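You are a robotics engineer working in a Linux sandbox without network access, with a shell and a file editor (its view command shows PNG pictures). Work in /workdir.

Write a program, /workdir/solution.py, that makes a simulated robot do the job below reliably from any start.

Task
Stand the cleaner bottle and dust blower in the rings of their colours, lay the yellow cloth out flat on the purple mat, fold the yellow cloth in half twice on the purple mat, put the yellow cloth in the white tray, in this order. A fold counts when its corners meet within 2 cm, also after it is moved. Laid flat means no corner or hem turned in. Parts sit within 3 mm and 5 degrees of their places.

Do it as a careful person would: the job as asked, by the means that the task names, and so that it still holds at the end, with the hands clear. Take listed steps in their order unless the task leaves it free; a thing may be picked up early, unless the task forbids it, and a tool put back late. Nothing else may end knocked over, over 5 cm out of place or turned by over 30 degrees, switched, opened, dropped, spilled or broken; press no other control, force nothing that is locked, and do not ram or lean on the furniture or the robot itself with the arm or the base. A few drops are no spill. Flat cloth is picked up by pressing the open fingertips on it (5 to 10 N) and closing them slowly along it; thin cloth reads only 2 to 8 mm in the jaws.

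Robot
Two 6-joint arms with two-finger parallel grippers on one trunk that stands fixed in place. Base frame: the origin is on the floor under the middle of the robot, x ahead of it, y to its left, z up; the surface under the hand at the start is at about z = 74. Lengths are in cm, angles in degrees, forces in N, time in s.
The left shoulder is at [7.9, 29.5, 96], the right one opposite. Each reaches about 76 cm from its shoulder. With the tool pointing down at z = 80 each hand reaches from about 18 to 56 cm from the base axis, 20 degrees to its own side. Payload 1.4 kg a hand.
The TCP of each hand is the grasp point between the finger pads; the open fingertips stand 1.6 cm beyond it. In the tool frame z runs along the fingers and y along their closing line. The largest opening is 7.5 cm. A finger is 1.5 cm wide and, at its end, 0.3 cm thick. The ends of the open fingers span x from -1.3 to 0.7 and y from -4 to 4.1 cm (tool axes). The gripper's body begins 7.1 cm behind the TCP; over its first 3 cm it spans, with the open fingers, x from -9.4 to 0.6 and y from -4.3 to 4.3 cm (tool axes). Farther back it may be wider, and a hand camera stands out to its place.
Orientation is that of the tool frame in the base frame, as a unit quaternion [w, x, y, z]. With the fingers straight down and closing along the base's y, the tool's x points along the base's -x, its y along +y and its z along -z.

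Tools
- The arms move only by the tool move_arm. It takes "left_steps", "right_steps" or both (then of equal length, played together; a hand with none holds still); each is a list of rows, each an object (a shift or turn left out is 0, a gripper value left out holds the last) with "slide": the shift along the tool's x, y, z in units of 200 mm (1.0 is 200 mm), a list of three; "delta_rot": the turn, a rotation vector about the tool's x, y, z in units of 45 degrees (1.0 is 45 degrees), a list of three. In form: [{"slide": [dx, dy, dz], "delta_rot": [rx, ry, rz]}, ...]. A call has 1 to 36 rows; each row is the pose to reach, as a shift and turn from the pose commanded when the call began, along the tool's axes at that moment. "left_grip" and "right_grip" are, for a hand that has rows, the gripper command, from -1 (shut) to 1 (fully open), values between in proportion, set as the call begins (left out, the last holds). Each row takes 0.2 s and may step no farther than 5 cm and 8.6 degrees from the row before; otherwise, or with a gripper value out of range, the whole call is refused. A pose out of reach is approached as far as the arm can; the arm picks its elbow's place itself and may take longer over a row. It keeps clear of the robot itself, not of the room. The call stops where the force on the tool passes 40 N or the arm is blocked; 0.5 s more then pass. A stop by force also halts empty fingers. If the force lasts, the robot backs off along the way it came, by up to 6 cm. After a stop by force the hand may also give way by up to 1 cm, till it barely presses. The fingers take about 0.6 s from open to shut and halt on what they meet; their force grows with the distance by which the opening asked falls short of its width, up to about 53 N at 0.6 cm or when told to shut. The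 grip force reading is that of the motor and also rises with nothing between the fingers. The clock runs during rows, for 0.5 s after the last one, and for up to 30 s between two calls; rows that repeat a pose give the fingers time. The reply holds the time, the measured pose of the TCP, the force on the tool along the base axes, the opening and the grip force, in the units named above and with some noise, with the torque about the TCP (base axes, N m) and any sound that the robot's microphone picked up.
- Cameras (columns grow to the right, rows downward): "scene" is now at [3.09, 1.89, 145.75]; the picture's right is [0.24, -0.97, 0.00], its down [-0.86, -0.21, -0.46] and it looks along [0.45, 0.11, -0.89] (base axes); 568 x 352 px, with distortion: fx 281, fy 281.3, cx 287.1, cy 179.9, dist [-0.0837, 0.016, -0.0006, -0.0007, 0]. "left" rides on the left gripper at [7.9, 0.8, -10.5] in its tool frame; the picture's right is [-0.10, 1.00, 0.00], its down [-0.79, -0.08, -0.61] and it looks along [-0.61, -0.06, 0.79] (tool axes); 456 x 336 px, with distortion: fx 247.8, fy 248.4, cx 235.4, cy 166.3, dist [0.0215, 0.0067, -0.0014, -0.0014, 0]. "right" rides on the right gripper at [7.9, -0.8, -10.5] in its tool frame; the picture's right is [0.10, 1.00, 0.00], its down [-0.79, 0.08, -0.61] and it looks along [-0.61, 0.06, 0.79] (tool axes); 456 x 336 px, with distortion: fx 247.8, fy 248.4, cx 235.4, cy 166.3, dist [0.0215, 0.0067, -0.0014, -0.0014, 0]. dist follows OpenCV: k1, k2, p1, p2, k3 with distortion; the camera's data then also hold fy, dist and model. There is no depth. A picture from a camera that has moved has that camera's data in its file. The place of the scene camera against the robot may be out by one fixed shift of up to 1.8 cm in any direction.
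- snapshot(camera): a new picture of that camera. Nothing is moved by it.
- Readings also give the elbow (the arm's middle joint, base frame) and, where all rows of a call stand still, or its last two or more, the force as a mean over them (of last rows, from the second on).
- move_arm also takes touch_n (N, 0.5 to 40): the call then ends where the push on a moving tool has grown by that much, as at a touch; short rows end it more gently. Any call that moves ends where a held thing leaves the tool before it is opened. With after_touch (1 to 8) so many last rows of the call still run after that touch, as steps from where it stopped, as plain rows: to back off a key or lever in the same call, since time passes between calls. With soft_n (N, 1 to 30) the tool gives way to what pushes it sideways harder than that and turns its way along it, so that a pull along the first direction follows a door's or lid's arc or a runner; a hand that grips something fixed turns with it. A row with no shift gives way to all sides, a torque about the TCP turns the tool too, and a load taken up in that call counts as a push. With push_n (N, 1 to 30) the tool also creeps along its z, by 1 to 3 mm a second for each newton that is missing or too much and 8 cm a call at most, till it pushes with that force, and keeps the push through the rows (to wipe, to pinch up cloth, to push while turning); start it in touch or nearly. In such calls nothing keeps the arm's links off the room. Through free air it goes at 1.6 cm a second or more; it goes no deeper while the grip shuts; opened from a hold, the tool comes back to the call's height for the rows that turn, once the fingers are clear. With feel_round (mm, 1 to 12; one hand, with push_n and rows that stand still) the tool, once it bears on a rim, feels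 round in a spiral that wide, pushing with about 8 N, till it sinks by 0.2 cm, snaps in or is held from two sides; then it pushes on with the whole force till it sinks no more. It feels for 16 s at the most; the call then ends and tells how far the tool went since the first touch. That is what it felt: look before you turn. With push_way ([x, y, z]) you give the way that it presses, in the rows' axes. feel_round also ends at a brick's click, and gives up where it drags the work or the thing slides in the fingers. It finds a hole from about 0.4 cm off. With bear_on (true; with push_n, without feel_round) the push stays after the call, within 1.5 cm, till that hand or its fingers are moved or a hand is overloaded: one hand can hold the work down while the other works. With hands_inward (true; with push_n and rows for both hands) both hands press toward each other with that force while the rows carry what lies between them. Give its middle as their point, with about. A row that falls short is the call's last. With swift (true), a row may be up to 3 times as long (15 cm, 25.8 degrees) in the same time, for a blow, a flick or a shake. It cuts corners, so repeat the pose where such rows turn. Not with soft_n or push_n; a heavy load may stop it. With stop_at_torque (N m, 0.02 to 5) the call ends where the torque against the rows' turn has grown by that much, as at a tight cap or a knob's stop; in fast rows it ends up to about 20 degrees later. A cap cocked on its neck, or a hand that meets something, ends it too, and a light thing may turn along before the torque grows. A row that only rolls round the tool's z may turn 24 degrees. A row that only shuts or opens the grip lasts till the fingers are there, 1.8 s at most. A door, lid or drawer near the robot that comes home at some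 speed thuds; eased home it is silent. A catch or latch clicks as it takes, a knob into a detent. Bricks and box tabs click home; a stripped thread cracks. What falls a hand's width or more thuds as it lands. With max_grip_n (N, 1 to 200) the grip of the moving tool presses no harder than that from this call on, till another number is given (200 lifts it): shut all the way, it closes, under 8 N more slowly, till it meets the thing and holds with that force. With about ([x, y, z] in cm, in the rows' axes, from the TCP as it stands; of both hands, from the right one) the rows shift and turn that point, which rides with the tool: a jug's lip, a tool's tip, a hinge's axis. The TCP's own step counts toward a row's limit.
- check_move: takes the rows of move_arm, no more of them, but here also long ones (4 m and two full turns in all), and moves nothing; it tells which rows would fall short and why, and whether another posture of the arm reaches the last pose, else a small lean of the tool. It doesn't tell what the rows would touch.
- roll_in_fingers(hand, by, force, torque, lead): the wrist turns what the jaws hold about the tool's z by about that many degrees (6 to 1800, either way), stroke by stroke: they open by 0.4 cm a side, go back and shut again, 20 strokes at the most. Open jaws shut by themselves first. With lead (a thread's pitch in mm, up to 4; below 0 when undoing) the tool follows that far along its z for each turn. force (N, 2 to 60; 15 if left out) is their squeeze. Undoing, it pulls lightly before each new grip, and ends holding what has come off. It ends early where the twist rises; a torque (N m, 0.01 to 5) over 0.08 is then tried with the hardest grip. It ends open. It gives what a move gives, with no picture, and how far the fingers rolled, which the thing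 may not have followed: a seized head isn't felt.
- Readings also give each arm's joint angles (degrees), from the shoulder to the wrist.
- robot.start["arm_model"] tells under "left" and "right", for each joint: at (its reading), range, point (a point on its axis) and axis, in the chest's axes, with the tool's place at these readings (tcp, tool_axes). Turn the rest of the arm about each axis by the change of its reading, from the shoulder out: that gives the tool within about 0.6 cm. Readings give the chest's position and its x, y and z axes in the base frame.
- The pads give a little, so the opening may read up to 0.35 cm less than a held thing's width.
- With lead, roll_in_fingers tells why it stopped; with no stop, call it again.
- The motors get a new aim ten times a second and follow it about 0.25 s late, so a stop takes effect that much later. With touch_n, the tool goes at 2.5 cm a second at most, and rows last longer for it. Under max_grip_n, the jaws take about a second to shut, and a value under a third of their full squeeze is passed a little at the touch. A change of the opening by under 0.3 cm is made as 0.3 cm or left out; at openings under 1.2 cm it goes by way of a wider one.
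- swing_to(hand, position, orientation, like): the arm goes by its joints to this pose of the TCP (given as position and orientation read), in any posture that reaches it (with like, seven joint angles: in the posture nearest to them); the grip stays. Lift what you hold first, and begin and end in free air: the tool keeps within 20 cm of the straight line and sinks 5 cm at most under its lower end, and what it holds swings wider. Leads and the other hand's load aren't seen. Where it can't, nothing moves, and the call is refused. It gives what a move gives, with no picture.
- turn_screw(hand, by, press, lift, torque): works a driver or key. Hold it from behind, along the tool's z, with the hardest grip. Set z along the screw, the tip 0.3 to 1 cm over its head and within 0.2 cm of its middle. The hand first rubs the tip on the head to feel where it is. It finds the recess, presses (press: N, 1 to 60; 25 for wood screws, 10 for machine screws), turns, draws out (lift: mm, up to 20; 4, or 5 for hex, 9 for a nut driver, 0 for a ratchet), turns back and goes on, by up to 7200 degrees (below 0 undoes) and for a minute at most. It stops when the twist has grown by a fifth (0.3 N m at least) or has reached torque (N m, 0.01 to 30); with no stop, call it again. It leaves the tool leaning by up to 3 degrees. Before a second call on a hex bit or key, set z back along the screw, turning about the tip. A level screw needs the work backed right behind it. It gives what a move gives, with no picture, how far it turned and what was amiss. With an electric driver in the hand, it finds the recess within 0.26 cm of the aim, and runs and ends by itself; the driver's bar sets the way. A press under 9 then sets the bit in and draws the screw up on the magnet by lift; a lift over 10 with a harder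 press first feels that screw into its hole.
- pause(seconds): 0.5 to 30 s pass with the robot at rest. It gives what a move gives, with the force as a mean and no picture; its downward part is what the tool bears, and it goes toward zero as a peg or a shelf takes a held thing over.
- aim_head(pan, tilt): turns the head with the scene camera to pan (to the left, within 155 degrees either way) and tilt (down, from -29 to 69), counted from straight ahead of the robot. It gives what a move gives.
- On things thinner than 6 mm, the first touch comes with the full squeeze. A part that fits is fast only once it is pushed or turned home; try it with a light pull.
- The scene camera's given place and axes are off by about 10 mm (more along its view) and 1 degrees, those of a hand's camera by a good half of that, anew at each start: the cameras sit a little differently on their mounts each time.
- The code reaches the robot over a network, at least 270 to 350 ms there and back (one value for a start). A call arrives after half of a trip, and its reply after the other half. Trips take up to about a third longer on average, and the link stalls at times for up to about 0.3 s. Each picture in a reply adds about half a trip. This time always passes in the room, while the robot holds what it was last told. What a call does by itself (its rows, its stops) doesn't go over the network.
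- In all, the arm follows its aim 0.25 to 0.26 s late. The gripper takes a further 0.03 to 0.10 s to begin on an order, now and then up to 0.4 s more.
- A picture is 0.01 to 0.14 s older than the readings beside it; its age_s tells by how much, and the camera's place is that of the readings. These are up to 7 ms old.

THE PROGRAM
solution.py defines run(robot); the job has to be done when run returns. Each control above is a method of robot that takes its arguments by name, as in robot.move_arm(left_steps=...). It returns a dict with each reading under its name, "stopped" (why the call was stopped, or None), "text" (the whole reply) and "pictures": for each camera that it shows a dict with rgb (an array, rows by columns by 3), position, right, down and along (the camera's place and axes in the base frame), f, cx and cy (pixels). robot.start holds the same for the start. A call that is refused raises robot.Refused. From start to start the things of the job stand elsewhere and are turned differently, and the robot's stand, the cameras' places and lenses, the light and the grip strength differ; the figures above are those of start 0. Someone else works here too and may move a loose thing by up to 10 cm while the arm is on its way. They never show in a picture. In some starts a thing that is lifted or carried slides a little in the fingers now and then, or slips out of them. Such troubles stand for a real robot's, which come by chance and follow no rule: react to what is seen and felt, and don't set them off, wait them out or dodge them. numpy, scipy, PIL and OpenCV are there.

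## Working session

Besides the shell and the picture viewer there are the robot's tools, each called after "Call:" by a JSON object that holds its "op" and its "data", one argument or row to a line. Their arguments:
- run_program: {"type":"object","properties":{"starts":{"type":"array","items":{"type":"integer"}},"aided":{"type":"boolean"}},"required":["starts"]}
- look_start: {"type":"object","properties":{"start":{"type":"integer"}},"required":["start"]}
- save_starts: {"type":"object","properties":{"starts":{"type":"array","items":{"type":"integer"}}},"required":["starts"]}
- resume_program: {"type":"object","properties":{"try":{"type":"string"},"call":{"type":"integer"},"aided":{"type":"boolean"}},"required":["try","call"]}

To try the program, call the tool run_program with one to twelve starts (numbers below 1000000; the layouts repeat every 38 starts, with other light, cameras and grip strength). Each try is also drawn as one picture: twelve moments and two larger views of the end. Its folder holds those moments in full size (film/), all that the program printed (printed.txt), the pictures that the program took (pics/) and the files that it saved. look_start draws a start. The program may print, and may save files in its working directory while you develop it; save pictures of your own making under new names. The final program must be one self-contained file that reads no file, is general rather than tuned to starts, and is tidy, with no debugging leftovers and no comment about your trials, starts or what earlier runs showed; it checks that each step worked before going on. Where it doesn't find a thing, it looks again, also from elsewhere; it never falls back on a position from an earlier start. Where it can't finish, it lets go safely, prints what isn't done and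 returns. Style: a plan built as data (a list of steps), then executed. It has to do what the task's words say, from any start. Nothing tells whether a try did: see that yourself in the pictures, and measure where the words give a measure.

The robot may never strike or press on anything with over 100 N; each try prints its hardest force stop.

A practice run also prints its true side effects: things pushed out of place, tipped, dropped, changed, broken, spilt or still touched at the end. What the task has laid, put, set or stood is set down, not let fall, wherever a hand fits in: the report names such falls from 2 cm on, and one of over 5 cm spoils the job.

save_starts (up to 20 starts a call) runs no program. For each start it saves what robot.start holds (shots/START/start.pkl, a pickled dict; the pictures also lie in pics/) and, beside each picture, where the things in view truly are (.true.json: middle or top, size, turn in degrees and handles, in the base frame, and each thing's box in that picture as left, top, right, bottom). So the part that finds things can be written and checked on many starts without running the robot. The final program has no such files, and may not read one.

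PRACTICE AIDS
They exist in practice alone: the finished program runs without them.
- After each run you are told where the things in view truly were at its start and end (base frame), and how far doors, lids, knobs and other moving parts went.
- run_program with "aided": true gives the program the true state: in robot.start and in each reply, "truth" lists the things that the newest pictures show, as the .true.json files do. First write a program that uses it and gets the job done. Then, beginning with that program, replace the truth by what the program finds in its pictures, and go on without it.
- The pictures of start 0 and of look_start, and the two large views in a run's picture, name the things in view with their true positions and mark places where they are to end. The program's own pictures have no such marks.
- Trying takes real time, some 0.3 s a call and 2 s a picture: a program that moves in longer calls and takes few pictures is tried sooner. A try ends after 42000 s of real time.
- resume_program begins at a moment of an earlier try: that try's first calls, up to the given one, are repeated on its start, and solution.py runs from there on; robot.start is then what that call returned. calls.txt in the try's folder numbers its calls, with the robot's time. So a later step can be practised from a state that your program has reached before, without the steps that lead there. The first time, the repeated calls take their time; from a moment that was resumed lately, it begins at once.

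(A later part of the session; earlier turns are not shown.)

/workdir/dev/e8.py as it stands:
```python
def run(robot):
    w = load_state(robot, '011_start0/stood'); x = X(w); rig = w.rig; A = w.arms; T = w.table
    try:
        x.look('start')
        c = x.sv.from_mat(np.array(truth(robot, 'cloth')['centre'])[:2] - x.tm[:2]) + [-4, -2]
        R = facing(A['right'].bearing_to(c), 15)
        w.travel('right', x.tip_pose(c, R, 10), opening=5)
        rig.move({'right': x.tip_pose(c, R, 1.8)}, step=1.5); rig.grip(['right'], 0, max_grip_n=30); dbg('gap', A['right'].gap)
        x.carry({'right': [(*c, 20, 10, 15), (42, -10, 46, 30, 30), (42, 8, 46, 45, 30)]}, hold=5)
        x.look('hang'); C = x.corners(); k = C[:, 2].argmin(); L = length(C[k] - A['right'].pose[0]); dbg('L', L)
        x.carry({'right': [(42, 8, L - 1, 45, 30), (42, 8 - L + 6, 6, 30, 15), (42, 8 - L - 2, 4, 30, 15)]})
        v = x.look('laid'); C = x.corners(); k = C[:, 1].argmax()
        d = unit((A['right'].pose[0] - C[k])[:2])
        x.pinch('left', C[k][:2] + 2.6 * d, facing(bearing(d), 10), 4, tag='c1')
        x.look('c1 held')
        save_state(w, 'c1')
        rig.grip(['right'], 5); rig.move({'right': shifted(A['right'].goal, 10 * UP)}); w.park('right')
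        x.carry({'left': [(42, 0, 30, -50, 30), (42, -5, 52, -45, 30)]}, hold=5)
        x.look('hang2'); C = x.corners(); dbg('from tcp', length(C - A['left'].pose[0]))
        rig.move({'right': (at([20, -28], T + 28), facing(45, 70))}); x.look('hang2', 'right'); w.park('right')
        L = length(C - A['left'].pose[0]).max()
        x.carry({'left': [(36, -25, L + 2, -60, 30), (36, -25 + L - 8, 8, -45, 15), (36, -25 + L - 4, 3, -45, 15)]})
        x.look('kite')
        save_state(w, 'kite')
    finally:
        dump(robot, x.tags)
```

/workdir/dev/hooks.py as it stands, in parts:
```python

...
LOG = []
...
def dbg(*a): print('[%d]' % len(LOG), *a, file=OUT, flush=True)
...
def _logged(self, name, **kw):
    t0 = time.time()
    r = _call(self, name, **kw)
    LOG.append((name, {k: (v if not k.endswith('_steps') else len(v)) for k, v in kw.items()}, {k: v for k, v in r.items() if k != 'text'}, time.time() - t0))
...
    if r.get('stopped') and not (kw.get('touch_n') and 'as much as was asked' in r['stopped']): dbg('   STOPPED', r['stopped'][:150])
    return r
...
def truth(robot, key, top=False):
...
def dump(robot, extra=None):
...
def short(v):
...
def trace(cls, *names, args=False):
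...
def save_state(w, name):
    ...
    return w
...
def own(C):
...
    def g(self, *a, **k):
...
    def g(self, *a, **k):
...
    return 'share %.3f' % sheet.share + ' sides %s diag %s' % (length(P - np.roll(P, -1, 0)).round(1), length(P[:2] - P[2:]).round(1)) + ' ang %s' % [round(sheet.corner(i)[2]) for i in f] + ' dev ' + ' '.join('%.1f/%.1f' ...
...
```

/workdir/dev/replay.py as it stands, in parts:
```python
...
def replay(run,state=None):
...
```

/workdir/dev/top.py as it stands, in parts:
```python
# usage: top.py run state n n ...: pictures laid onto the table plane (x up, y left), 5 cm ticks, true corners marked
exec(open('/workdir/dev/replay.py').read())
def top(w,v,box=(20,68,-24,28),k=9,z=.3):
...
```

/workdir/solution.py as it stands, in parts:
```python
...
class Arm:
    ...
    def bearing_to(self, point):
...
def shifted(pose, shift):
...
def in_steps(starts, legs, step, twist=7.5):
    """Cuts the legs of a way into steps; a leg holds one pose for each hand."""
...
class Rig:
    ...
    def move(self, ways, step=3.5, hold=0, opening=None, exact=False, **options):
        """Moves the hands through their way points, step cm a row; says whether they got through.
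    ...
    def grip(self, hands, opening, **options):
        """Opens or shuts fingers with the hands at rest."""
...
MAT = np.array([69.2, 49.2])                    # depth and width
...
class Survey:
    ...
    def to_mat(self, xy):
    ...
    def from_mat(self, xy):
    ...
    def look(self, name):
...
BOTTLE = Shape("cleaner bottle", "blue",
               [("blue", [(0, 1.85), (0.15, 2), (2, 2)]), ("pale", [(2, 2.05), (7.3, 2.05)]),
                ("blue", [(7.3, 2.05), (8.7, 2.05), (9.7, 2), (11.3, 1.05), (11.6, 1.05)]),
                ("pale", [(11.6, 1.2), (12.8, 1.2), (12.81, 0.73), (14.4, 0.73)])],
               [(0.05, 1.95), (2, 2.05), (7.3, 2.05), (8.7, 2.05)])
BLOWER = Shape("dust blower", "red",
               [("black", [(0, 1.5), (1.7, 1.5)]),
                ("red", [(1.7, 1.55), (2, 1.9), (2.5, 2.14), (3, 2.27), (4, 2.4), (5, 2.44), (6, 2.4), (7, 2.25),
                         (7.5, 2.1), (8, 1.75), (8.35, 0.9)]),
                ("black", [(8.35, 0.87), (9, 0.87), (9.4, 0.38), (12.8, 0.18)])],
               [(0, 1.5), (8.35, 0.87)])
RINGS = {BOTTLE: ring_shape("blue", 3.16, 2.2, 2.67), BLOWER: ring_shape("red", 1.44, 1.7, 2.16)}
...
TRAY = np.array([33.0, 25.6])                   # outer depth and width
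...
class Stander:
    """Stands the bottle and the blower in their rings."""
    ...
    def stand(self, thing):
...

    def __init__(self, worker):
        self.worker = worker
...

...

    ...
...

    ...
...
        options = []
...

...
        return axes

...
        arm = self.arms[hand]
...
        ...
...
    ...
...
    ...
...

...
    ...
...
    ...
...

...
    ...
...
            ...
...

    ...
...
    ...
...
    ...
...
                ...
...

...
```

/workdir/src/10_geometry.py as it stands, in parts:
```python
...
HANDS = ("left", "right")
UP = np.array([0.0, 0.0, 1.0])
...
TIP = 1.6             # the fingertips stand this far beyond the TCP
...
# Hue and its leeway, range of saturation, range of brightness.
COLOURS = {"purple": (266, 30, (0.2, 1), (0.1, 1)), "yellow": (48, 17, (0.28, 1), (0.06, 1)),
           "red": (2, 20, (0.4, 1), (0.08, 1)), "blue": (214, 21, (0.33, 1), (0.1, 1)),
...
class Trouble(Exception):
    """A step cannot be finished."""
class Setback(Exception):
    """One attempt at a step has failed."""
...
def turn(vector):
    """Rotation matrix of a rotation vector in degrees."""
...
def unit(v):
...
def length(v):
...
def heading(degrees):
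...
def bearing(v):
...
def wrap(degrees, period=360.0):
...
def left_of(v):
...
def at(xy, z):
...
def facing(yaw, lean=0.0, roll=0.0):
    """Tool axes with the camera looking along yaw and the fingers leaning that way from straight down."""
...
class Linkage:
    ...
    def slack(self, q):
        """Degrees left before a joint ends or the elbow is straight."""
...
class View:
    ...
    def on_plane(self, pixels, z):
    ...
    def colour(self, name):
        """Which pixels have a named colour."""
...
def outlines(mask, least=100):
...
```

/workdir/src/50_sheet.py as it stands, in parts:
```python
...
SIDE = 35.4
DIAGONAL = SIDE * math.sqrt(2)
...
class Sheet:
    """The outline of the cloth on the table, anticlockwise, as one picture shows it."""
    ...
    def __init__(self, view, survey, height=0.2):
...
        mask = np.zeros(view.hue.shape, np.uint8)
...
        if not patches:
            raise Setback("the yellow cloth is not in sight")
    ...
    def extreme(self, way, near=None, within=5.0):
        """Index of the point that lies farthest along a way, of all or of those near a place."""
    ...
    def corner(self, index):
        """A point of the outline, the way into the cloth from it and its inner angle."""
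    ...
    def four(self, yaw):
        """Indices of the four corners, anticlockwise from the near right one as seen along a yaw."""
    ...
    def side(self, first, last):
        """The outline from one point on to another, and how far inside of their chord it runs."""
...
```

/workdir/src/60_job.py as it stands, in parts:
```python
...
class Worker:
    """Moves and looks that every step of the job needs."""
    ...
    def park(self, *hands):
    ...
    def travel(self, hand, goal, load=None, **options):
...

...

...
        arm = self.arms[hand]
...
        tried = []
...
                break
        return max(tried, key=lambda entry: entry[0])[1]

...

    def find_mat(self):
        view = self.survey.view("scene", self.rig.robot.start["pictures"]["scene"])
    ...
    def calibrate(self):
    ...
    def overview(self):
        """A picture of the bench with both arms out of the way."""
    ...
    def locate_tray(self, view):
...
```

View /workdir/view/a.png

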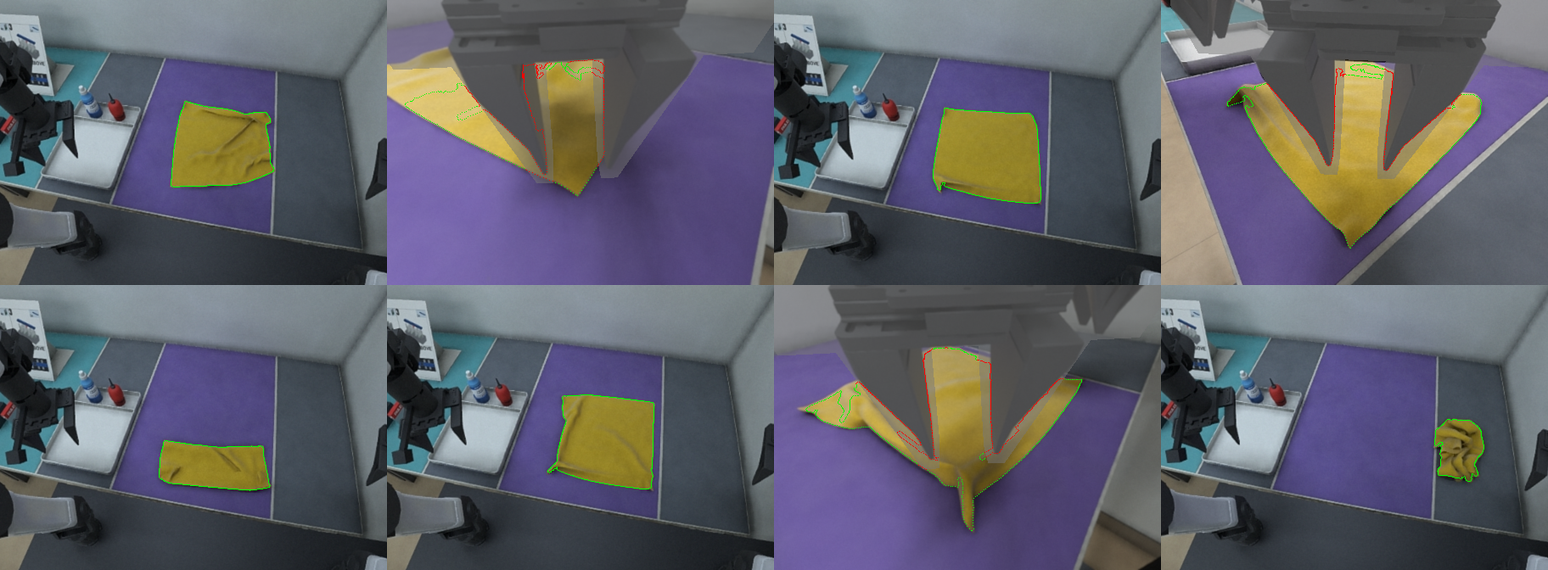

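```bash
cd /workdir; python - <<'E'
s=open('src/10_geometry.py').read()
s=s.replace('"yellow": (46, 16, (0.45, 1), (0.06, 1))','"yellow": (48, 17, (0.28, 1), (0.06, 1))')
open('src/10_geometry.py','w').write(s)
s=open('src/50_sheet.py').read()
old=s[s.index("        mask = cv2.morphologyEx(view.colour(\"yellow\")"):s.index("        if not patches:")]
new='''        pixels = np.argwhere(view.colour("yellow"))[:, ::-1]
        x, y = survey.to_mat(view.on_plane(pixels, survey.table)).T
        mask = np.zeros(view.hue.shape, np.uint8)
        mask[pixels[:, 1], pixels[:, 0]] = (np.abs(x) < MAT[0] / 2 + 0.5) & (np.abs(y) < 53)
        patches = outlines(cv2.morphologyEx(mask, cv2.MORPH_OPEN, np.ones((3, 3))), 150)
'''
s=s.replace(old,new)
open('src/50_sheet.py','w').write(s)
s=open('src/60_job.py').read()
s=s.replace('''    def find_mat(self):''','''    def tips(self, hand):
        """Where the fingertips of a hand were last sent, with the tool's axes."""
        position, axes = self.arms[hand].goal
        return position + TIP * axes[:, 2], axes

    def reaching(self, hand, tips):
        """The tool's pose for given fingertips, with the fingers pitched outward as far as the arm's reach demands."""
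        arm = self.arms[hand]
        hinge = at(heading(arm.bearing_to(tips[0]) - 90), 0)
        tried = []
        for pitch in range(95):
            axes = turn(hinge * pitch) @ tips[1]
            pose = tips[0] - TIP * axes[:, 2], axes
            tried.append((arm.slack(pose), pose))
            if tried[-1][0] > 7:
                break
        return max(tried, key=lambda entry: entry[0])[1]

    def sweep(self, ways, step=2.2, **options):
        """Moves the fingertips of the hands through their way points at an even pace."""
        rows = in_steps([self.tips(hand) for hand in ways], zip(*ways.values()), step, 6)
        ways = {hand: [self.reaching(hand, tips) for tips in way] for hand, way in zip(ways, zip(*rows))}
        return self.rig.move(ways, step=4.5, **options)

    def find_mat(self):''')
open('src/60_job.py','w').write(s)
E
cat > src/80_cloth.py <<'E'


SIGN = {"left": 1, "right": -1}
CORNER_DEPTH = 2.8          # how far from its tip a corner is pinched


class Draper:
    """Pinches up the cloth, trails it over the mat and lets go of it."""

    def __init__(self, worker):
        self.worker = worker
        self.rig, self.survey, self.arms = worker.rig, worker.survey, worker.arms
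        self.held = {}          # for each hand that holds cloth, how far its fingers were apart

    def lay_out_bench(self):
        """Chooses the line along which the cloth is laid: before the robot, on the mat and clear of the tray."""
        x, y = self.survey.to_mat(np.mean([arm.linkage.base for arm in self.arms.values()], 0))
        tray = self.survey.to_mat(self.worker.tray[0])[1] - TRAY[1] / 2
        middle = min(np.clip(y, -4.5, 2), tray - SIDE / 2 - 2)
        self.origin = np.array([x - 6, middle])
        self.near, self.wall, self.tray_side = -MAT[0] / 2 - self.origin[0], -52 - middle, tray - middle

    def spot(self, ahead, aside):
        return self.survey.from_mat(self.origin + [ahead, aside])

    def on_bench(self, point):
        return self.survey.to_mat(point) - self.origin

    def tips(self, hand, ahead, aside, height, yaw, lean=10.0, tilt=0.0):
        """Fingertips over a spot of the bench; the yaw counts from its forward way and is kept within the wrist's range."""
        spot = self.spot(ahead, aside)
        way = self.arms[hand].bearing_to(spot)
        yaw = way + np.clip(wrap(self.survey.mat_yaw + yaw - way), -100, 100)
        return at(spot, self.worker.table + height), turn([0, 0, yaw]) @ turn([tilt, 0, 0]) @ facing(0, lean)

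    def touching(self, point, axes, height):
        return at(point, self.worker.table + height) - TIP * axes[:, 2], axes

    def sheet(self, camera="scene"):
        return Sheet(self.survey.look(camera), self.survey)

    def posture(self, hand, point, way):
        """Merit and axes of the best way to pinch at a point with the pinched ridge running along a way."""
        options = []
        for twist in (0, 180, 15, -15, 165, -165, 30, -30, 150, -150):
            for lean in (8, 0, 16, 24, 31, 38, 44):
                axes = facing(bearing(way) + twist, lean)
                margin = self.worker.margin(hand, [self.touching(point, axes, height) for height in (0, 7)])
                options.append((min(margin, 1.5) - 0.03 * abs(wrap(twist, 180)) - 0.01 * abs(lean - 8) - 0.001 * abs(twist), axes))
        return max(options, key=lambda option: option[0])

    def hover(self, hand, point, way, opening=4.0, height=7.0):
        """Brings the opened fingers over a point; gives the tool's axes."""
        merit, axes = self.posture(hand, point, way)
        if merit < -1 or not self.worker.travel(hand, self.touching(point, axes, height), opening=opening, hold=1, max_grip_n=200):
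            raise Setback(f"the {hand} hand does not get at the cloth")
        return axes

    def pinch(self, hand, point, axes):
        """Presses the open fingertips on the cloth and closes them along it."""
        arm = self.arms[hand]
        opening = arm.gap
        self.rig.move({hand: self.touching(point, axes, 1.5)}, step=1.5, exact=True)
        self.rig.move({hand: self.touching(point, axes, -1)}, step=0.3, touch_n=3.5, exact=True)
        press = {"push_n": 6, "push_way": (arm.told[1].T @ -UP).tolist()}
        self.rig.move({hand: arm.goal}, hold=3, **press)
        self.rig.move({hand: arm.goal}, hold=7, opening=0, **press)
        self.held[hand] = opening
        self.carry({hand: [(at(self.worker.tips(hand)[0], self.worker.table + 1.5), axes)]}, step=1)

    def pinch_corner(self, hand, sheet, index):
        """Pinches a corner of the outline after a look at it from close by."""
        tip, inward, _ = sheet.corner(index)
        axes = self.hover(hand, tip + CORNER_DEPTH * inward, inward)
        sheet = self.sheet(hand)
        tip, inward, _ = sheet.corner(sheet.extreme(-inward, tip))
        self.pinch(hand, tip + CORNER_DEPTH * inward, axes)

    def carry(self, ways, **options):
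        if not self.worker.sweep(ways, **options) or any(self.arms[hand].gap < 0.08 for hand in self.held):
            raise Setback("the cloth did not come along")

    def release(self, *hands):
        """Sets the fingertips on the table and opens them there, which spreads the pinched ridge."""
        self.worker.sweep({hand: [(at(self.worker.tips(hand)[0], self.worker.table - 0.4), self.worker.tips(hand)[1])]
                           for hand in hands}, step=0.5, hold=1, exact=True)
        self.rig.grip(hands, max(self.held.pop(hand) for hand in hands))
        self.worker.sweep({hand: [shifted(self.worker.tips(hand), height * UP) for height in (1.5, 9)] for hand in hands})

    def put_down(self):
        """Lays down whatever the hands still hold, and gets them clear of it."""
        holding = [hand for hand in self.held if self.arms[hand].gap >= 0.08]
        ways = {}
        for hand in holding:
            ahead, aside = np.clip(self.on_bench(self.worker.tips(hand)[0]), (32, self.wall + 12), (55, self.tray_side - 6))
            ways[hand] = [self.tips(hand, ahead, aside, 2, -30 * SIGN[hand])]
        if ways:
            self.worker.sweep(ways)
        self.held.clear()
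        self.rig.grip(HANDS, 4)
        self.worker.sweep({hand: [(at(self.worker.tips(hand)[0], max(self.worker.tips(hand)[0][2], self.worker.table + 12)),
                                   self.worker.tips(hand)[1])] for hand in HANDS})

    def apart(self):
        return length(self.worker.tips("left")[0] - self.worker.tips("right")[0])

    def carry_pair(self, stations, yaws, **options):
        """Carries the cloth between both hands; a station gives ahead, aside, height and the hands' distance."""
        self.carry({hand: [self.tips(hand, ahead, aside + sign * span / 2, height, -sign * yaw)
                           for (ahead, aside, height, span), yaw in zip(stations, yaws)]
                    for hand, sign in SIGN.items()}, **options)


class Spreader(Draper):
    """Lays the cloth out flat."""

    def trail(self):
        """Lets the cloth hang from the right hand and trails it over the bench; its farthest corner ends last."""
        start = np.array([38.0, min(self.tray_side - 11, 17)])
        way = heading(-math.degrees(math.asin(min((start[1] - self.wall - 11) / 54, 1))))
        start[0] -= 14 * way[0]
        here = self.on_bench(self.worker.tips("right")[0])
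        lifted = (here + start) / 2
        self.carry({"right": [self.tips("right", *lifted, 36, 30), self.tips("right", *start, 52, 60)]}, step=2.8, hold=4)
        self.carry({"right": [self.tips("right", *(start + far * way), height, yaw)
                              for far, height, yaw in ((1, 47, 60), (38, 8, 50), (54, 3, 45))]})

    def hold_corner(self, sheet):
        """Gets a true corner into the right hand: then the trailed cloth is as long as its diagonal."""
        choices = [index for index in sheet.tips() if self.posture("right", *sheet.corner(index)[:2])[0] > 0.6]
        if not choices:
            raise Setback("the right hand does not get at the cloth")
        index = choices[self.attempts % len(choices)]
        for _ in range(4):
            self.pinch_corner("right", sheet, index)
            self.trail()
            sheet, held = self.sheet(), self.worker.tips("right")[0][:2]
            index = length(sheet.points - held).argmax()
            if length(sheet.points[index] - held) > DIAGONAL - CORNER_DEPTH - 4:
                return sheet, index
            self.release("right")
        raise Setback("no corner of the cloth came free")

    def lay_forward(self, span, aside, end):
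        near = max(self.near + 2, 25)
        here = np.mean([self.on_bench(self.worker.tips(hand)[0]) for hand in HANDS], 0)
        self.carry_pair([(*(here + [near + 6, aside]) / 2, 18, min(span, self.apart()) - 1), (near + 3, aside, 39, span - 0.5),
                         (near, aside, 37, span)], (45, 45, 45), hold=4)
        self.carry_pair([(near, aside, 34, span), (near + 27, aside, 7, span), (end - 1, aside, 2, span), (end, aside, 1.5, span - 0.6)],
                        (45, 30, 10, 10))

    def lay_backward(self, span):
        self.carry_pair([(45, 0, 20, span - 1), (60, 0, 37, span - 0.3), (68, 0, 37, span)], (55, 80, 80), hold=4)
        self.carry_pair([(67, 0, 33, span), (40, 0, 6, span), (31, 0, 2, span), (30, 0, 1.5, span - 0.6)], (80, 50, 45, 45))

    def open_out(self, sheet):
        """Gets two neighbouring corners into the hands and lays the cloth down by them."""
        sheet, index = self.hold_corner(sheet)
        held = self.worker.tips("right")[0][:2]
        across = left_of(unit(sheet.points[index] - held))
        options = []
        for way in (across, -across):
            shoulder = sheet.points[sheet.extreme(way)]
            along = unit(held - shoulder)
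            point = shoulder - 2.4 * way + 1.5 * along
            options.append((min((shoulder - held) @ way, 10) + 3 * self.posture("left", point, along)[0], point, along))
        _, point, along = max(options, key=lambda option: option[0])
        self.pinch("left", point, self.hover("left", point, along))
        span = self.apart()
        self.lay_forward(span, self.tray_side - 12 - span / 2, 63)
        self.release("left")
        self.worker.park("left")
        sheet = self.sheet()
        self.pinch_corner("left", sheet, sheet.extreme(heading(self.survey.mat_yaw - 155)))
        self.lay_forward(SIDE - 1.41 * CORNER_DEPTH, 0, 66)
        self.release(*HANDS)

    def lay_again(self, sheet, forward):
        """Takes both far or both near corners and lays the cloth down by them."""
        corners = sheet.four(self.survey.mat_yaw)
        for hand, index in zip(HANDS, (corners[2], corners[1]) if forward else (corners[3], corners[0])):
            self.pinch_corner(hand, sheet, index)
        span = SIDE - 1.41 * CORNER_DEPTH + 0.7
        if forward:
            self.lay_forward(span, 0, 66)
        else:
            self.lay_backward(span)
        self.release(*HANDS)

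    def is_flat(self, sheet):
        corners = sheet.four(self.survey.mat_yaw)
        points = sheet.points[corners]
        bulge = max(np.abs(sheet.side(first, last)[1]).max() for first, last in zip(corners, np.roll(corners, -1)))
        return (sheet.share > 0.955 and bulge < 1.3 and length(points - np.roll(points, 1, 0)).min() > SIDE - 2 and
                length(points - np.roll(points, 2, 0)).min() > DIAGONAL - 2.2)

    def spread(self):
        forward = None
        for self.attempts in range(8):
            try:
                view = self.worker.overview()
                self.worker.locate_tray(view)
                self.lay_out_bench()
                sheet = Sheet(view, self.survey)
                if self.is_flat(sheet):
                    return
                if forward is None or sheet.share < 0.68:
                    self.open_out(sheet)
                    forward = False
                else:
                    self.lay_again(sheet, forward)
                    forward = not forward
            except Setback as setback:
                self.setback(setback)
                forward = None
        raise Trouble("the yellow cloth does not lie flat")

    def setback(self, setback):
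        self.put_down()
E
python - <<'E'
s=open('/workdir/dev/hooks.py').read()
s=s.replace("    if r.get('stopped') and not","""    if name == 'snapshot':
        f = sys._getframe(1); names = []
        while f and len(names) < 1:
            if f.f_code.co_name not in ('look', 'sheet', 'overview', 'g', 'call', '<lambda>'): names.append(f.f_code.co_name)
            f = f.f_back
        TAGS.append((TAG[0] or names[0], len(LOG))); TAG[0] = None
        c = next((t for t in r.get('truth', []) if 'cloth' in t['name']), None)
        if c and kw['camera'] == 'scene' and WORK and WORK[0].tray and WORK[1:]: dbg('  <%s>' % TAGS[-1][0], cloth_text(c))
    for k, v in r.items():
        if 'out of reach' in k: dbg('   REACH', k[:10], v[:120])
    if r.get('stopped') and not""").replace("import pickle, time","import pickle, time, sys, os\nTAGS = []; TAG = [None]; WORK = []")
s+='''def now(): return next((l[2]['t'] for l in LOG[::-1] if 't' in l[2]), 0)
def own(C):
    w = WORK[0]; tm = truth(w.rig.robot, 'mat', True); C = np.array(C, float)
    return at(w.survey.from_mat((C[:, :2] - tm['top'][:2]) @ turn([0, 0, 45 * round(w.survey.mat_yaw / 45)])[:2, :2]), C[:, 2] - 74) if tm else C
def cloth_text(c):
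    C = own(c['own_corners'])
    return 't=%.0f open %.2f top %.1f ' % (now(), c['lies_open'], c['top_z'] - 74) + ' '.join('(%.1f %.1f %.1f)' % tuple(p) for p in C) + ' sides ' + str(length(C - np.roll(C, -1, 0)).round(1))
def peek(tag, cam='scene'):
    TAG[0] = tag; return WORK[0].survey.look(cam)
def after(cls, name, f):
    old = getattr(cls, name)
    def g(self, *a, **k):
        r = old(self, *a, **k); f(self, r, *a, **k); return r
    setattr(cls, name, g)
def before(cls, name, f):
    old = getattr(cls, name)
    def g(self, *a, **k):
        f(self, *a, **k); return old(self, *a, **k)
    setattr(cls, name, g)
def start_number(): return int(os.getcwd().split('start')[-1])
def flat_text(self, sheet):
    f = sheet.four(self.survey.mat_yaw); P = sheet.points[f]
    return 'share %.3f' % sheet.share + ' sides %s diag %s' % (length(P - np.roll(P, -1, 0)).round(1), length(P[:2] - P[2:]).round(1)) + ' ang %s' % [round(sheet.corner(i)[2]) for i in f] + ' dev ' + ' '.join('%.1f/%.1f' % (sheet.side(a, b)[1].min(), sheet.side(a, b)[1].max()) for a, b in zip(f, f[1:] + f[:1]))
def watch_margin(w, ways, **k):
    for h, way in ways.items():
        rows = in_steps([w.tips(h)], zip(way), 4, 20); m = [w.margin(h, [w.reaching(h, r[0])]) for r in rows]
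        if min(m) < 0.3: dbg('   margin', h, '%.1f' % min(m), 'at', rows[int(np.argmin(m))][0][0])
before(Worker, 'sweep', watch_margin)
'''
open('/workdir/dev/hooks.py','w').write(s)
E
cat > dev/e12.py <<'E'
trace(Stander, 'pick', 'insert', 'stands', 'set_down', 'lay_anew')
after(Draper, 'pinch', lambda s, r, hand, p, axes: dbg('pinched', hand, p, 'yaw %.0f lean %.0f' % (bearing(axes[:2, 1]) - 90, math.degrees(math.acos(-axes[2, 2]))), 'gap', s.arms[hand].gap, LOG[-1][2][hand + '_finger_force']))
after(Spreader, 'is_flat', lambda s, r, sheet: dbg('flat?', r, flat_text(s, sheet)))
before(Spreader, 'setback', lambda s, e: (dbg('SETBACK', e, [a.gap for a in s.arms.values()]), peek('setback')))
for n in ('open_out', 'lay_again', 'trail'): before(Spreader, n, lambda s, *a, n=n: dbg('--', n, short(a[1:])))
def fold_test(d, w):
    sheet = Sheet(w.overview(), w.survey); P = sheet.points[sheet.four(w.survey.mat_yaw)]
    for h, (a, b) in zip(HANDS, ((P[2], P[3]), (P[0], P[1]))):
        n = left_of(unit(b - a)); p = (a + b) / 2 + 1.5 * n
        axes = d.hover(h, p, n, 3.5, 15); s = d.sheet(h); u = unit(b - a)
        try:
            a2, b2 = s.points[s.extreme(unit(-u - n), a)], s.points[s.extreme(unit(u - n), b)]; dbg('hem', h, a, b, 'close', a2 - a, b2 - b)
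            m = (a2 + b2) / 2; near = s.sure & (np.abs((s.points - m) @ u) < 2) & (np.abs((s.points - m) @ n) < 4)
            p = m + n * (np.median((s.points[near] - m) @ n) + 1.5)
        except Setback as e: dbg('no close look', e)
        d.pinch(h, p, axes)
    D = d.apart() + .5
    def pair(st, **k): d.carry({h: [d.tips(h, x, s * sp / 2, z, -s * 88, 10, s * t) for x, z, sp, t in st] for h, s in SIGN.items()}, **k)
    x0 = d.on_bench(p)[0]
    pair([(x0, 10, D, 0), (x0 + 4, 21, D, 10), (57, 20, D, 20)], hold=4); peek('hang1')
    pair([(55, 16, D, 30), (42, 4, D, 35), (34, 1.5, D, 40), (33, .8, D - .5, 40)], step=2)
    w.rig.grip(HANDS, 2.5); d.held.clear()
    w.sweep({h: [shifted(w.tips(h), v) for v in ([-2, 0, .5], [-4, 0, 9])] for h in HANDS}); peek('f1', 'left'); peek('f1', 'right')
    TAG[0] = 'fold1'; sheet = Sheet(w.overview(), w.survey); dbg('fold1', flat_text(d, sheet)); save_state(w, 'fold1')
    P = sheet.points[sheet.four(w.survey.mat_yaw)]; c = P.mean(0); n = unit(P[1] + P[2] - P[0] - P[3])
    v = start_number() % 3; opening, shift = [(7, 0), (5, 0), (7, 3)][v]; dbg('variant', opening, shift)
    d.pinch('left', c + shift * n, d.hover('left', c + shift * n, n, opening)); peek('two', 'left')
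    x, y = d.on_bench(c + shift * n)
    d.carry({'left': [d.tips('left', x, y, 10, 0), d.tips('left', x, y - 3, 22, 0), d.tips('left', x, y - 13, 21, 0)]}, hold=3); peek('hang2')
    d.carry({'left': [d.tips('left', x, y - 12, 17, 0), d.tips('left', x, y + 2, 4, 0, 10, -30), d.tips('left', x, y + 9, 1, 0, 10, -40)]}, step=2)
    w.rig.grip(['left'], 3); d.held.clear()
    w.sweep({'left': [shifted(w.tips('left'), v) for v in ([0, 2, .5], [0, 4, 9])]}); peek('f2', 'left')
    TAG[0] = 'fold2'; sheet = Sheet(w.overview(), w.survey); dbg('fold2', flat_text(d, sheet)); save_state(w, 'fold2')
def run(robot):
    w = Worker(robot); st = Stander(w); WORK.append(w)
    try:
        w.calibrate()
        dbg('mat', w.survey.state[33:37])
        for thing in (BOTTLE, BLOWER):
            st.stand(thing); dbg('DONE', thing.name, now())
        w.park(); save_state(w, 'stood'); WORK.append(1)
        d = Spreader(w); d.spread(); save_state(w, 'flat')
        fold_test(d, w)
    except (Trouble, Setback) as e:
        print('Trouble', e); dbg('TROUBLE', e); peek('trouble')
    finally:
        dump(robot, TAGS)
E
cat src/*.py dev/hooks.py dev/e12.py > solution.py
cat > dev/t.py <<'E'
exec(open('/workdir/dev/replay.py').read())
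import time
# dry check of the cloth paths for every mat position
for run in ('011_start0','011_start1','011_start7','011_start28','011_start5','011_start16','011_start27'):
    w=replay(run,run+'/stood'); d=Spreader(w); d.lay_out_bench()
    S=pickle.load(open(f'/workdir/runs/{run}/stood.pkl','rb'))
    for t in RINGS: w.poses[t]=S['poses'][t.name]
    print(run,w.survey.state[33:36],'origin',d.spot(0,0),'near %.1f wall %.1f tray %.1f'%(d.near,d.wall,d.tray_side))
    cur={}
    w.tips=lambda h:cur[h]
    out=[]
    def carry(ways,**k):
        for h,way in ways.items():
            rows=in_steps([cur[h]],zip(way),2.2,6); P=[w.reaching(h,r[0]) for r in rows]; m=[w.margin(h,[p]) for p in P]; cur[h]=P[-1][0]+TIP*P[-1][1][:,2],P[-1][1]
            i=int(np.argmin(m)); out.append('%s %.1f@%s p%.0f'%(h[0],m[i],(rows[i][0][0]-[0,0,74]).round().astype(int),math.degrees(math.acos(-P[-1][1][2,2]))))
    d.carry=carry
    cur['right']=d.tips('right',40,-28,1.5,0); d.trail(); print('  trail',out,cur['right'][0]); out.clear()
    cur['left']=d.tips('left',48,-5,1.5,-90); d.lay_forward(35,d.tray_side-12-17.5,63); print('  S',out); out.clear()
    cur['left']=d.tips('left',33,-12,1.5,20); d.lay_forward(31.5,0,66); print('  fwd',out); out.clear()
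    cur['left']=d.tips('left',35,16,1.5,-45);cur['right']=d.tips('right',35,-16,1.5,45); d.lay_backward(32); print('  back',out); out.clear()
    t=time.time(); print('  posture',[round(d.posture(h,d.spot(*p),heading(a))[0],1) for h,p,a in (('left',(62,16),45),('right',(62,-16),-45),('left',(30,16),-45),('right',(30,-16),45),('left',(33,-13),23),('left',(50,-8),-110),('left',(26,-8),-70),('right',(38,12),90),('left',(46,16),90),('right',(46,-16),90))],round(time.time()-t,1))
E
python dev/t.py | sed "s/np.float64//g; s/'//g"
```

```text
011_start0 [53.57  8.27 -0.61] origin [0.06 4.34] near 18.9 wall -47.5 tray 30.2
  trail [r 1.9@[38 -4 32] p80, r 1.5@[ 43 -33   3] p10] [ 43.1  -32.62  77.02]
  S [l 1.8@[30 20 36] p32, r 1.8@[ 29 -13  37] p27, l 1.8@[27 22 33] p22, r 1.8@[ 26 -13  33] p25]
  fwd [l 1.8@[32 17 32] p32, r 1.8@[ 25 -12  37] p26, l 1.8@[60 19  4] p29, r 1.8@[ 57 -12   5] p32]
  back [l 1.8@[60 20 37] p57, r 1.9@[ 54 -12  31] p60, l 1.8@[67 20 33] p10, r 1.8@[ 62 -12  29] p10]
  posture [1.2, 0.7, 1.5, 1.5, 1.5, 0.8, 1.5, 1.3, 1.5, 1.5] 0.2
011_start1 [49.37 -1.42  0.37] origin [ 0.   -0.05] near 14.8 wall -53.7 tray 23.8
  trail [r 1.8@[ 39 -12  29] p72, r 1.8@[38  5 39] p10] [ 38.26 -41.04  76.97]
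  S [l 1.8@[32  8 30] p28, r 1.8@[ 25 -23  37] p34, l 1.8@[28 12 31] p26, r 1.8@[ 25 -23  36] p21]
  fwd [l 1.8@[31 13 34] p29, r 1.8@[ 30 -17  35] p31, l 1.8@[25 16 34] p30, r 1.8@[ 25 -16  34] p31]
  back [l 1.8@[53 16 29] p57, r 1.8@[ 49 -15  25] p58, l 1.8@[62 16 28] p10, r 1.8@[ 52 -16  18] p10]
  posture [1.2, 1.2, 1.5, 1.5, 1.5, 0.7, 1.5, 1.4, 1.5, 1.5] 0.2
011_start7 [48.81  3.46  0.05] origin [0.01 0.  ] near 14.2 wall -48.6 tray 29.4
  trail [r 1.9@[39 -5 36] p77, r 1.8@[38 15 45] p10] [ 38.04 -36.96  77.02]
  S [l 1.8@[29 15 36] p30, r 1.8@[ 32 -21  30] p31, l 1.8@[25 17 36] p23, r 1.8@[ 25 -18  35] p23]
  fwd [l 1.8@[25 16 37] p29, r 1.8@[ 31 -17  34] p30, l 1.8@[25 16 35] p30, r 1.8@[ 28 -16  31] p30]
  back [l 1.8@[60 16 37] p58, r 1.8@[ 55 -16  31] p58, l 1.8@[67 16 33] p10, r 1.9@[ 68 -16  35] p10]
  posture [1.2, 1.2, 1.5, 1.5, 1.5, 0.7, 1.5, 1.4, 1.5, 1.5] 0.2
011_start28 [54.52  9.02  0.57] origin [ 0.03 -3.82] near 20.0 wall -39.7 tray 19.7
  trail [r 1.8@[ 34 -14  34] p60, r 1.6@[ 67 -32   3] p27] [ 67.16 -31.86  77.03]
  S [l 1.8@[38  0 26] p28, r 1.7@[ 65 -32   4] p36, l 1.8@[28  4 31] p32, r 1.8@[ 63 -30   2] p20]
  fwd [l 1.8@[30 10 36] p28, r 1.8@[ 28 -19  39] p33, l 0.5@[59 13  4] p32, r 1.8@[ 27 -19  33] p29]
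  back [l 0.5@[36 12  3] p60, r 1.9@[ 48 -19  23] p57, l 0.6@[33 13  3] p10, r 1.8@[ 64 -19  30] p10]
  posture [(-1.1), 1.2, (0.8), 1.5, (0.3), (0.3), 1.5, 1.5, 1.3, 1.5] 0.2
011_start5 [59.6   3.59  0.12] origin [-0.01 -0.  ] near 25.0 wall -48.5 tray 29.2
  trail [r 1.8@[ 39 -11  27] p77, r 1.8@[38 -3 27] p10] [ 38.07 -36.92  77.11]
  S [l 1.8@[31 15 36] p30, r 1.8@[ 29 -18  38] p31, l 1.8@[27 17 34] p23, r 1.8@[ 57 -18   5] p23]
  fwd [l 1.8@[33 13 32] p30, r 1.8@[ 34 -18  30] p30, l 1.8@[27 16 36] p30, r 1.8@[ 63 -16   3] p31]
  back [l 1.8@[57 16 34] p58, r 1.8@[ 53 -16  29] p58, l 1.9@[67 16 33] p10, r 1.8@[ 58 -16  24] p10]
  posture [1.2, 1.2, 1.5, 1.5, 1.5, 0.7, 1.5, 1.4, 1.5, 1.5] 0.2
011_start16 [49.38  3.59  0.32] origin [-0.01 -0.03] near 14.8 wall -48.6 tray 29.1
  trail [r 1.8@[39  3 42] p77, r 1.8@[38  6 36] p10] [ 38.19 -36.82  77.03]
  S [l 1.8@[28 17 39] p31, r 1.8@[ 30 -19  36] p31, l 1.8@[25 17 35] p23, r 1.8@[ 27 -18  33] p23]
  fwd [l 1.8@[31 14 34] p30, r 1.8@[ 29 -16  37] p30, l 1.8@[25 16 34] p30, r 1.8@[ 30 -16  30] p31]
  back [l 1.9@[50 16 26] p57, r 1.9@[ 48 -15  23] p58, l 1.8@[68 16 36] p10, r 1.8@[ 68 -16  36] p10]
  posture [1.2, 1.2, 1.5, 1.5, 1.5, 0.7, 1.5, 1.4, 1.5, 1.5] 0.2
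011_start27 [52.88 -5.93  0.43] origin [ 0.02 -4.32] near 18.2 wall -54.0 tray 21.9
  trail [r 1.8@[ 39 -14  34] p67, r 1.5@[ 40 -47   3] p10] [ 40.1  -47.02  76.98]
  S [l 1.8@[33  1 27] p25, r 1.8@[ 31 -31  34] p33, l 1.8@[26  6 32] p31, r 1.8@[ 25 -29  36] p20]
  fwd [l 1.8@[33  7 30] p26, r 1.8@[ 27 -20  38] p30, l 1.8@[25 12 34] p33, r 1.8@[ 30 -20  29] p29]
  back [l 1.8@[54 12 31] p60, r 1.8@[ 60 -20  37] p57, l 1.9@[55 12 21] p10, r 1.8@[ 67 -20  33] p10]
  posture [0.7, 1.3, (1.4), 1.5, 0.2, (0.3), 1.5, 1.5, 1.5, 1.5] 0.2
```

```bash
cd /workdir && ls && ls src dev runs | head -150 && wc -l src/*.py dev/*.py solution.py
```

```text
dev
pics
runs
shots
solution.py
src
start0
view
dev:
base.py
calib.py
calib2.py
cam.py
cl.py
d.sh
e1.py
e10.py
e11.py
e12.py
e2.py
e3.py
e4.py
e5.py
e6.py
e7.py
e8.py
e9.py
g.py
hooks.py
kin.py
lib.py
mont.py
p.py
replay.py
t.py
t2.py
top.py

runs:
002_start1
005_start0
006_start0
007_start1
007_start16
007_start17
007_start7
008_start1
008_start11
008_start16
008_start17
008_start27
008_start3
008_start4
008_start7
009_start16
009_start3
009_start4
009_start7
010_start0
010_start1
010_start14
010_start16
010_start2
010_start20
010_start27
010_start28
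010_start5
010_start7
011_start0
011_start1
011_start14
011_start16
011_start27
011_start28
011_start5
011_start7
012_start0
013_start0
014_start0
015_start0
016_start0
017_start0

src:
10_geometry.py
20_rig.py
30_survey.py
40_things.py
50_sheet.py
60_job.py
70_stand.py
80_cloth.py
   228 src/10_geometry.py
   115 src/20_rig.py
   176 src/30_survey.py
   173 src/40_things.py
    82 src/50_sheet.py
   168 src/60_job.py
   301 src/70_stand.py
   219 src/80_cloth.py
    64 dev/base.py
    70 dev/calib.py
    30 dev/calib2.py
    25 dev/cam.py
    75 dev/cl.py
    38 dev/e1.py
    22 dev/e10.py
    30 dev/e11.py
    47 dev/e12.py
    27 dev/e2.py
    15 dev/e3.py
    35 dev/e4.py
    38 dev/e5.py
    14 dev/e6.py
    25 dev/e7.py
    26 dev/e8.py
    26 dev/e9.py
    19 dev/g.py
    91 dev/hooks.py
    27 dev/kin.py
    15 dev/lib.py
    15 dev/mont.py
    14 dev/p.py
    26 dev/replay.py
    21 dev/t.py
    22 dev/t2.py
    22 dev/top.py
  1600 solution.py
  3941 total
```

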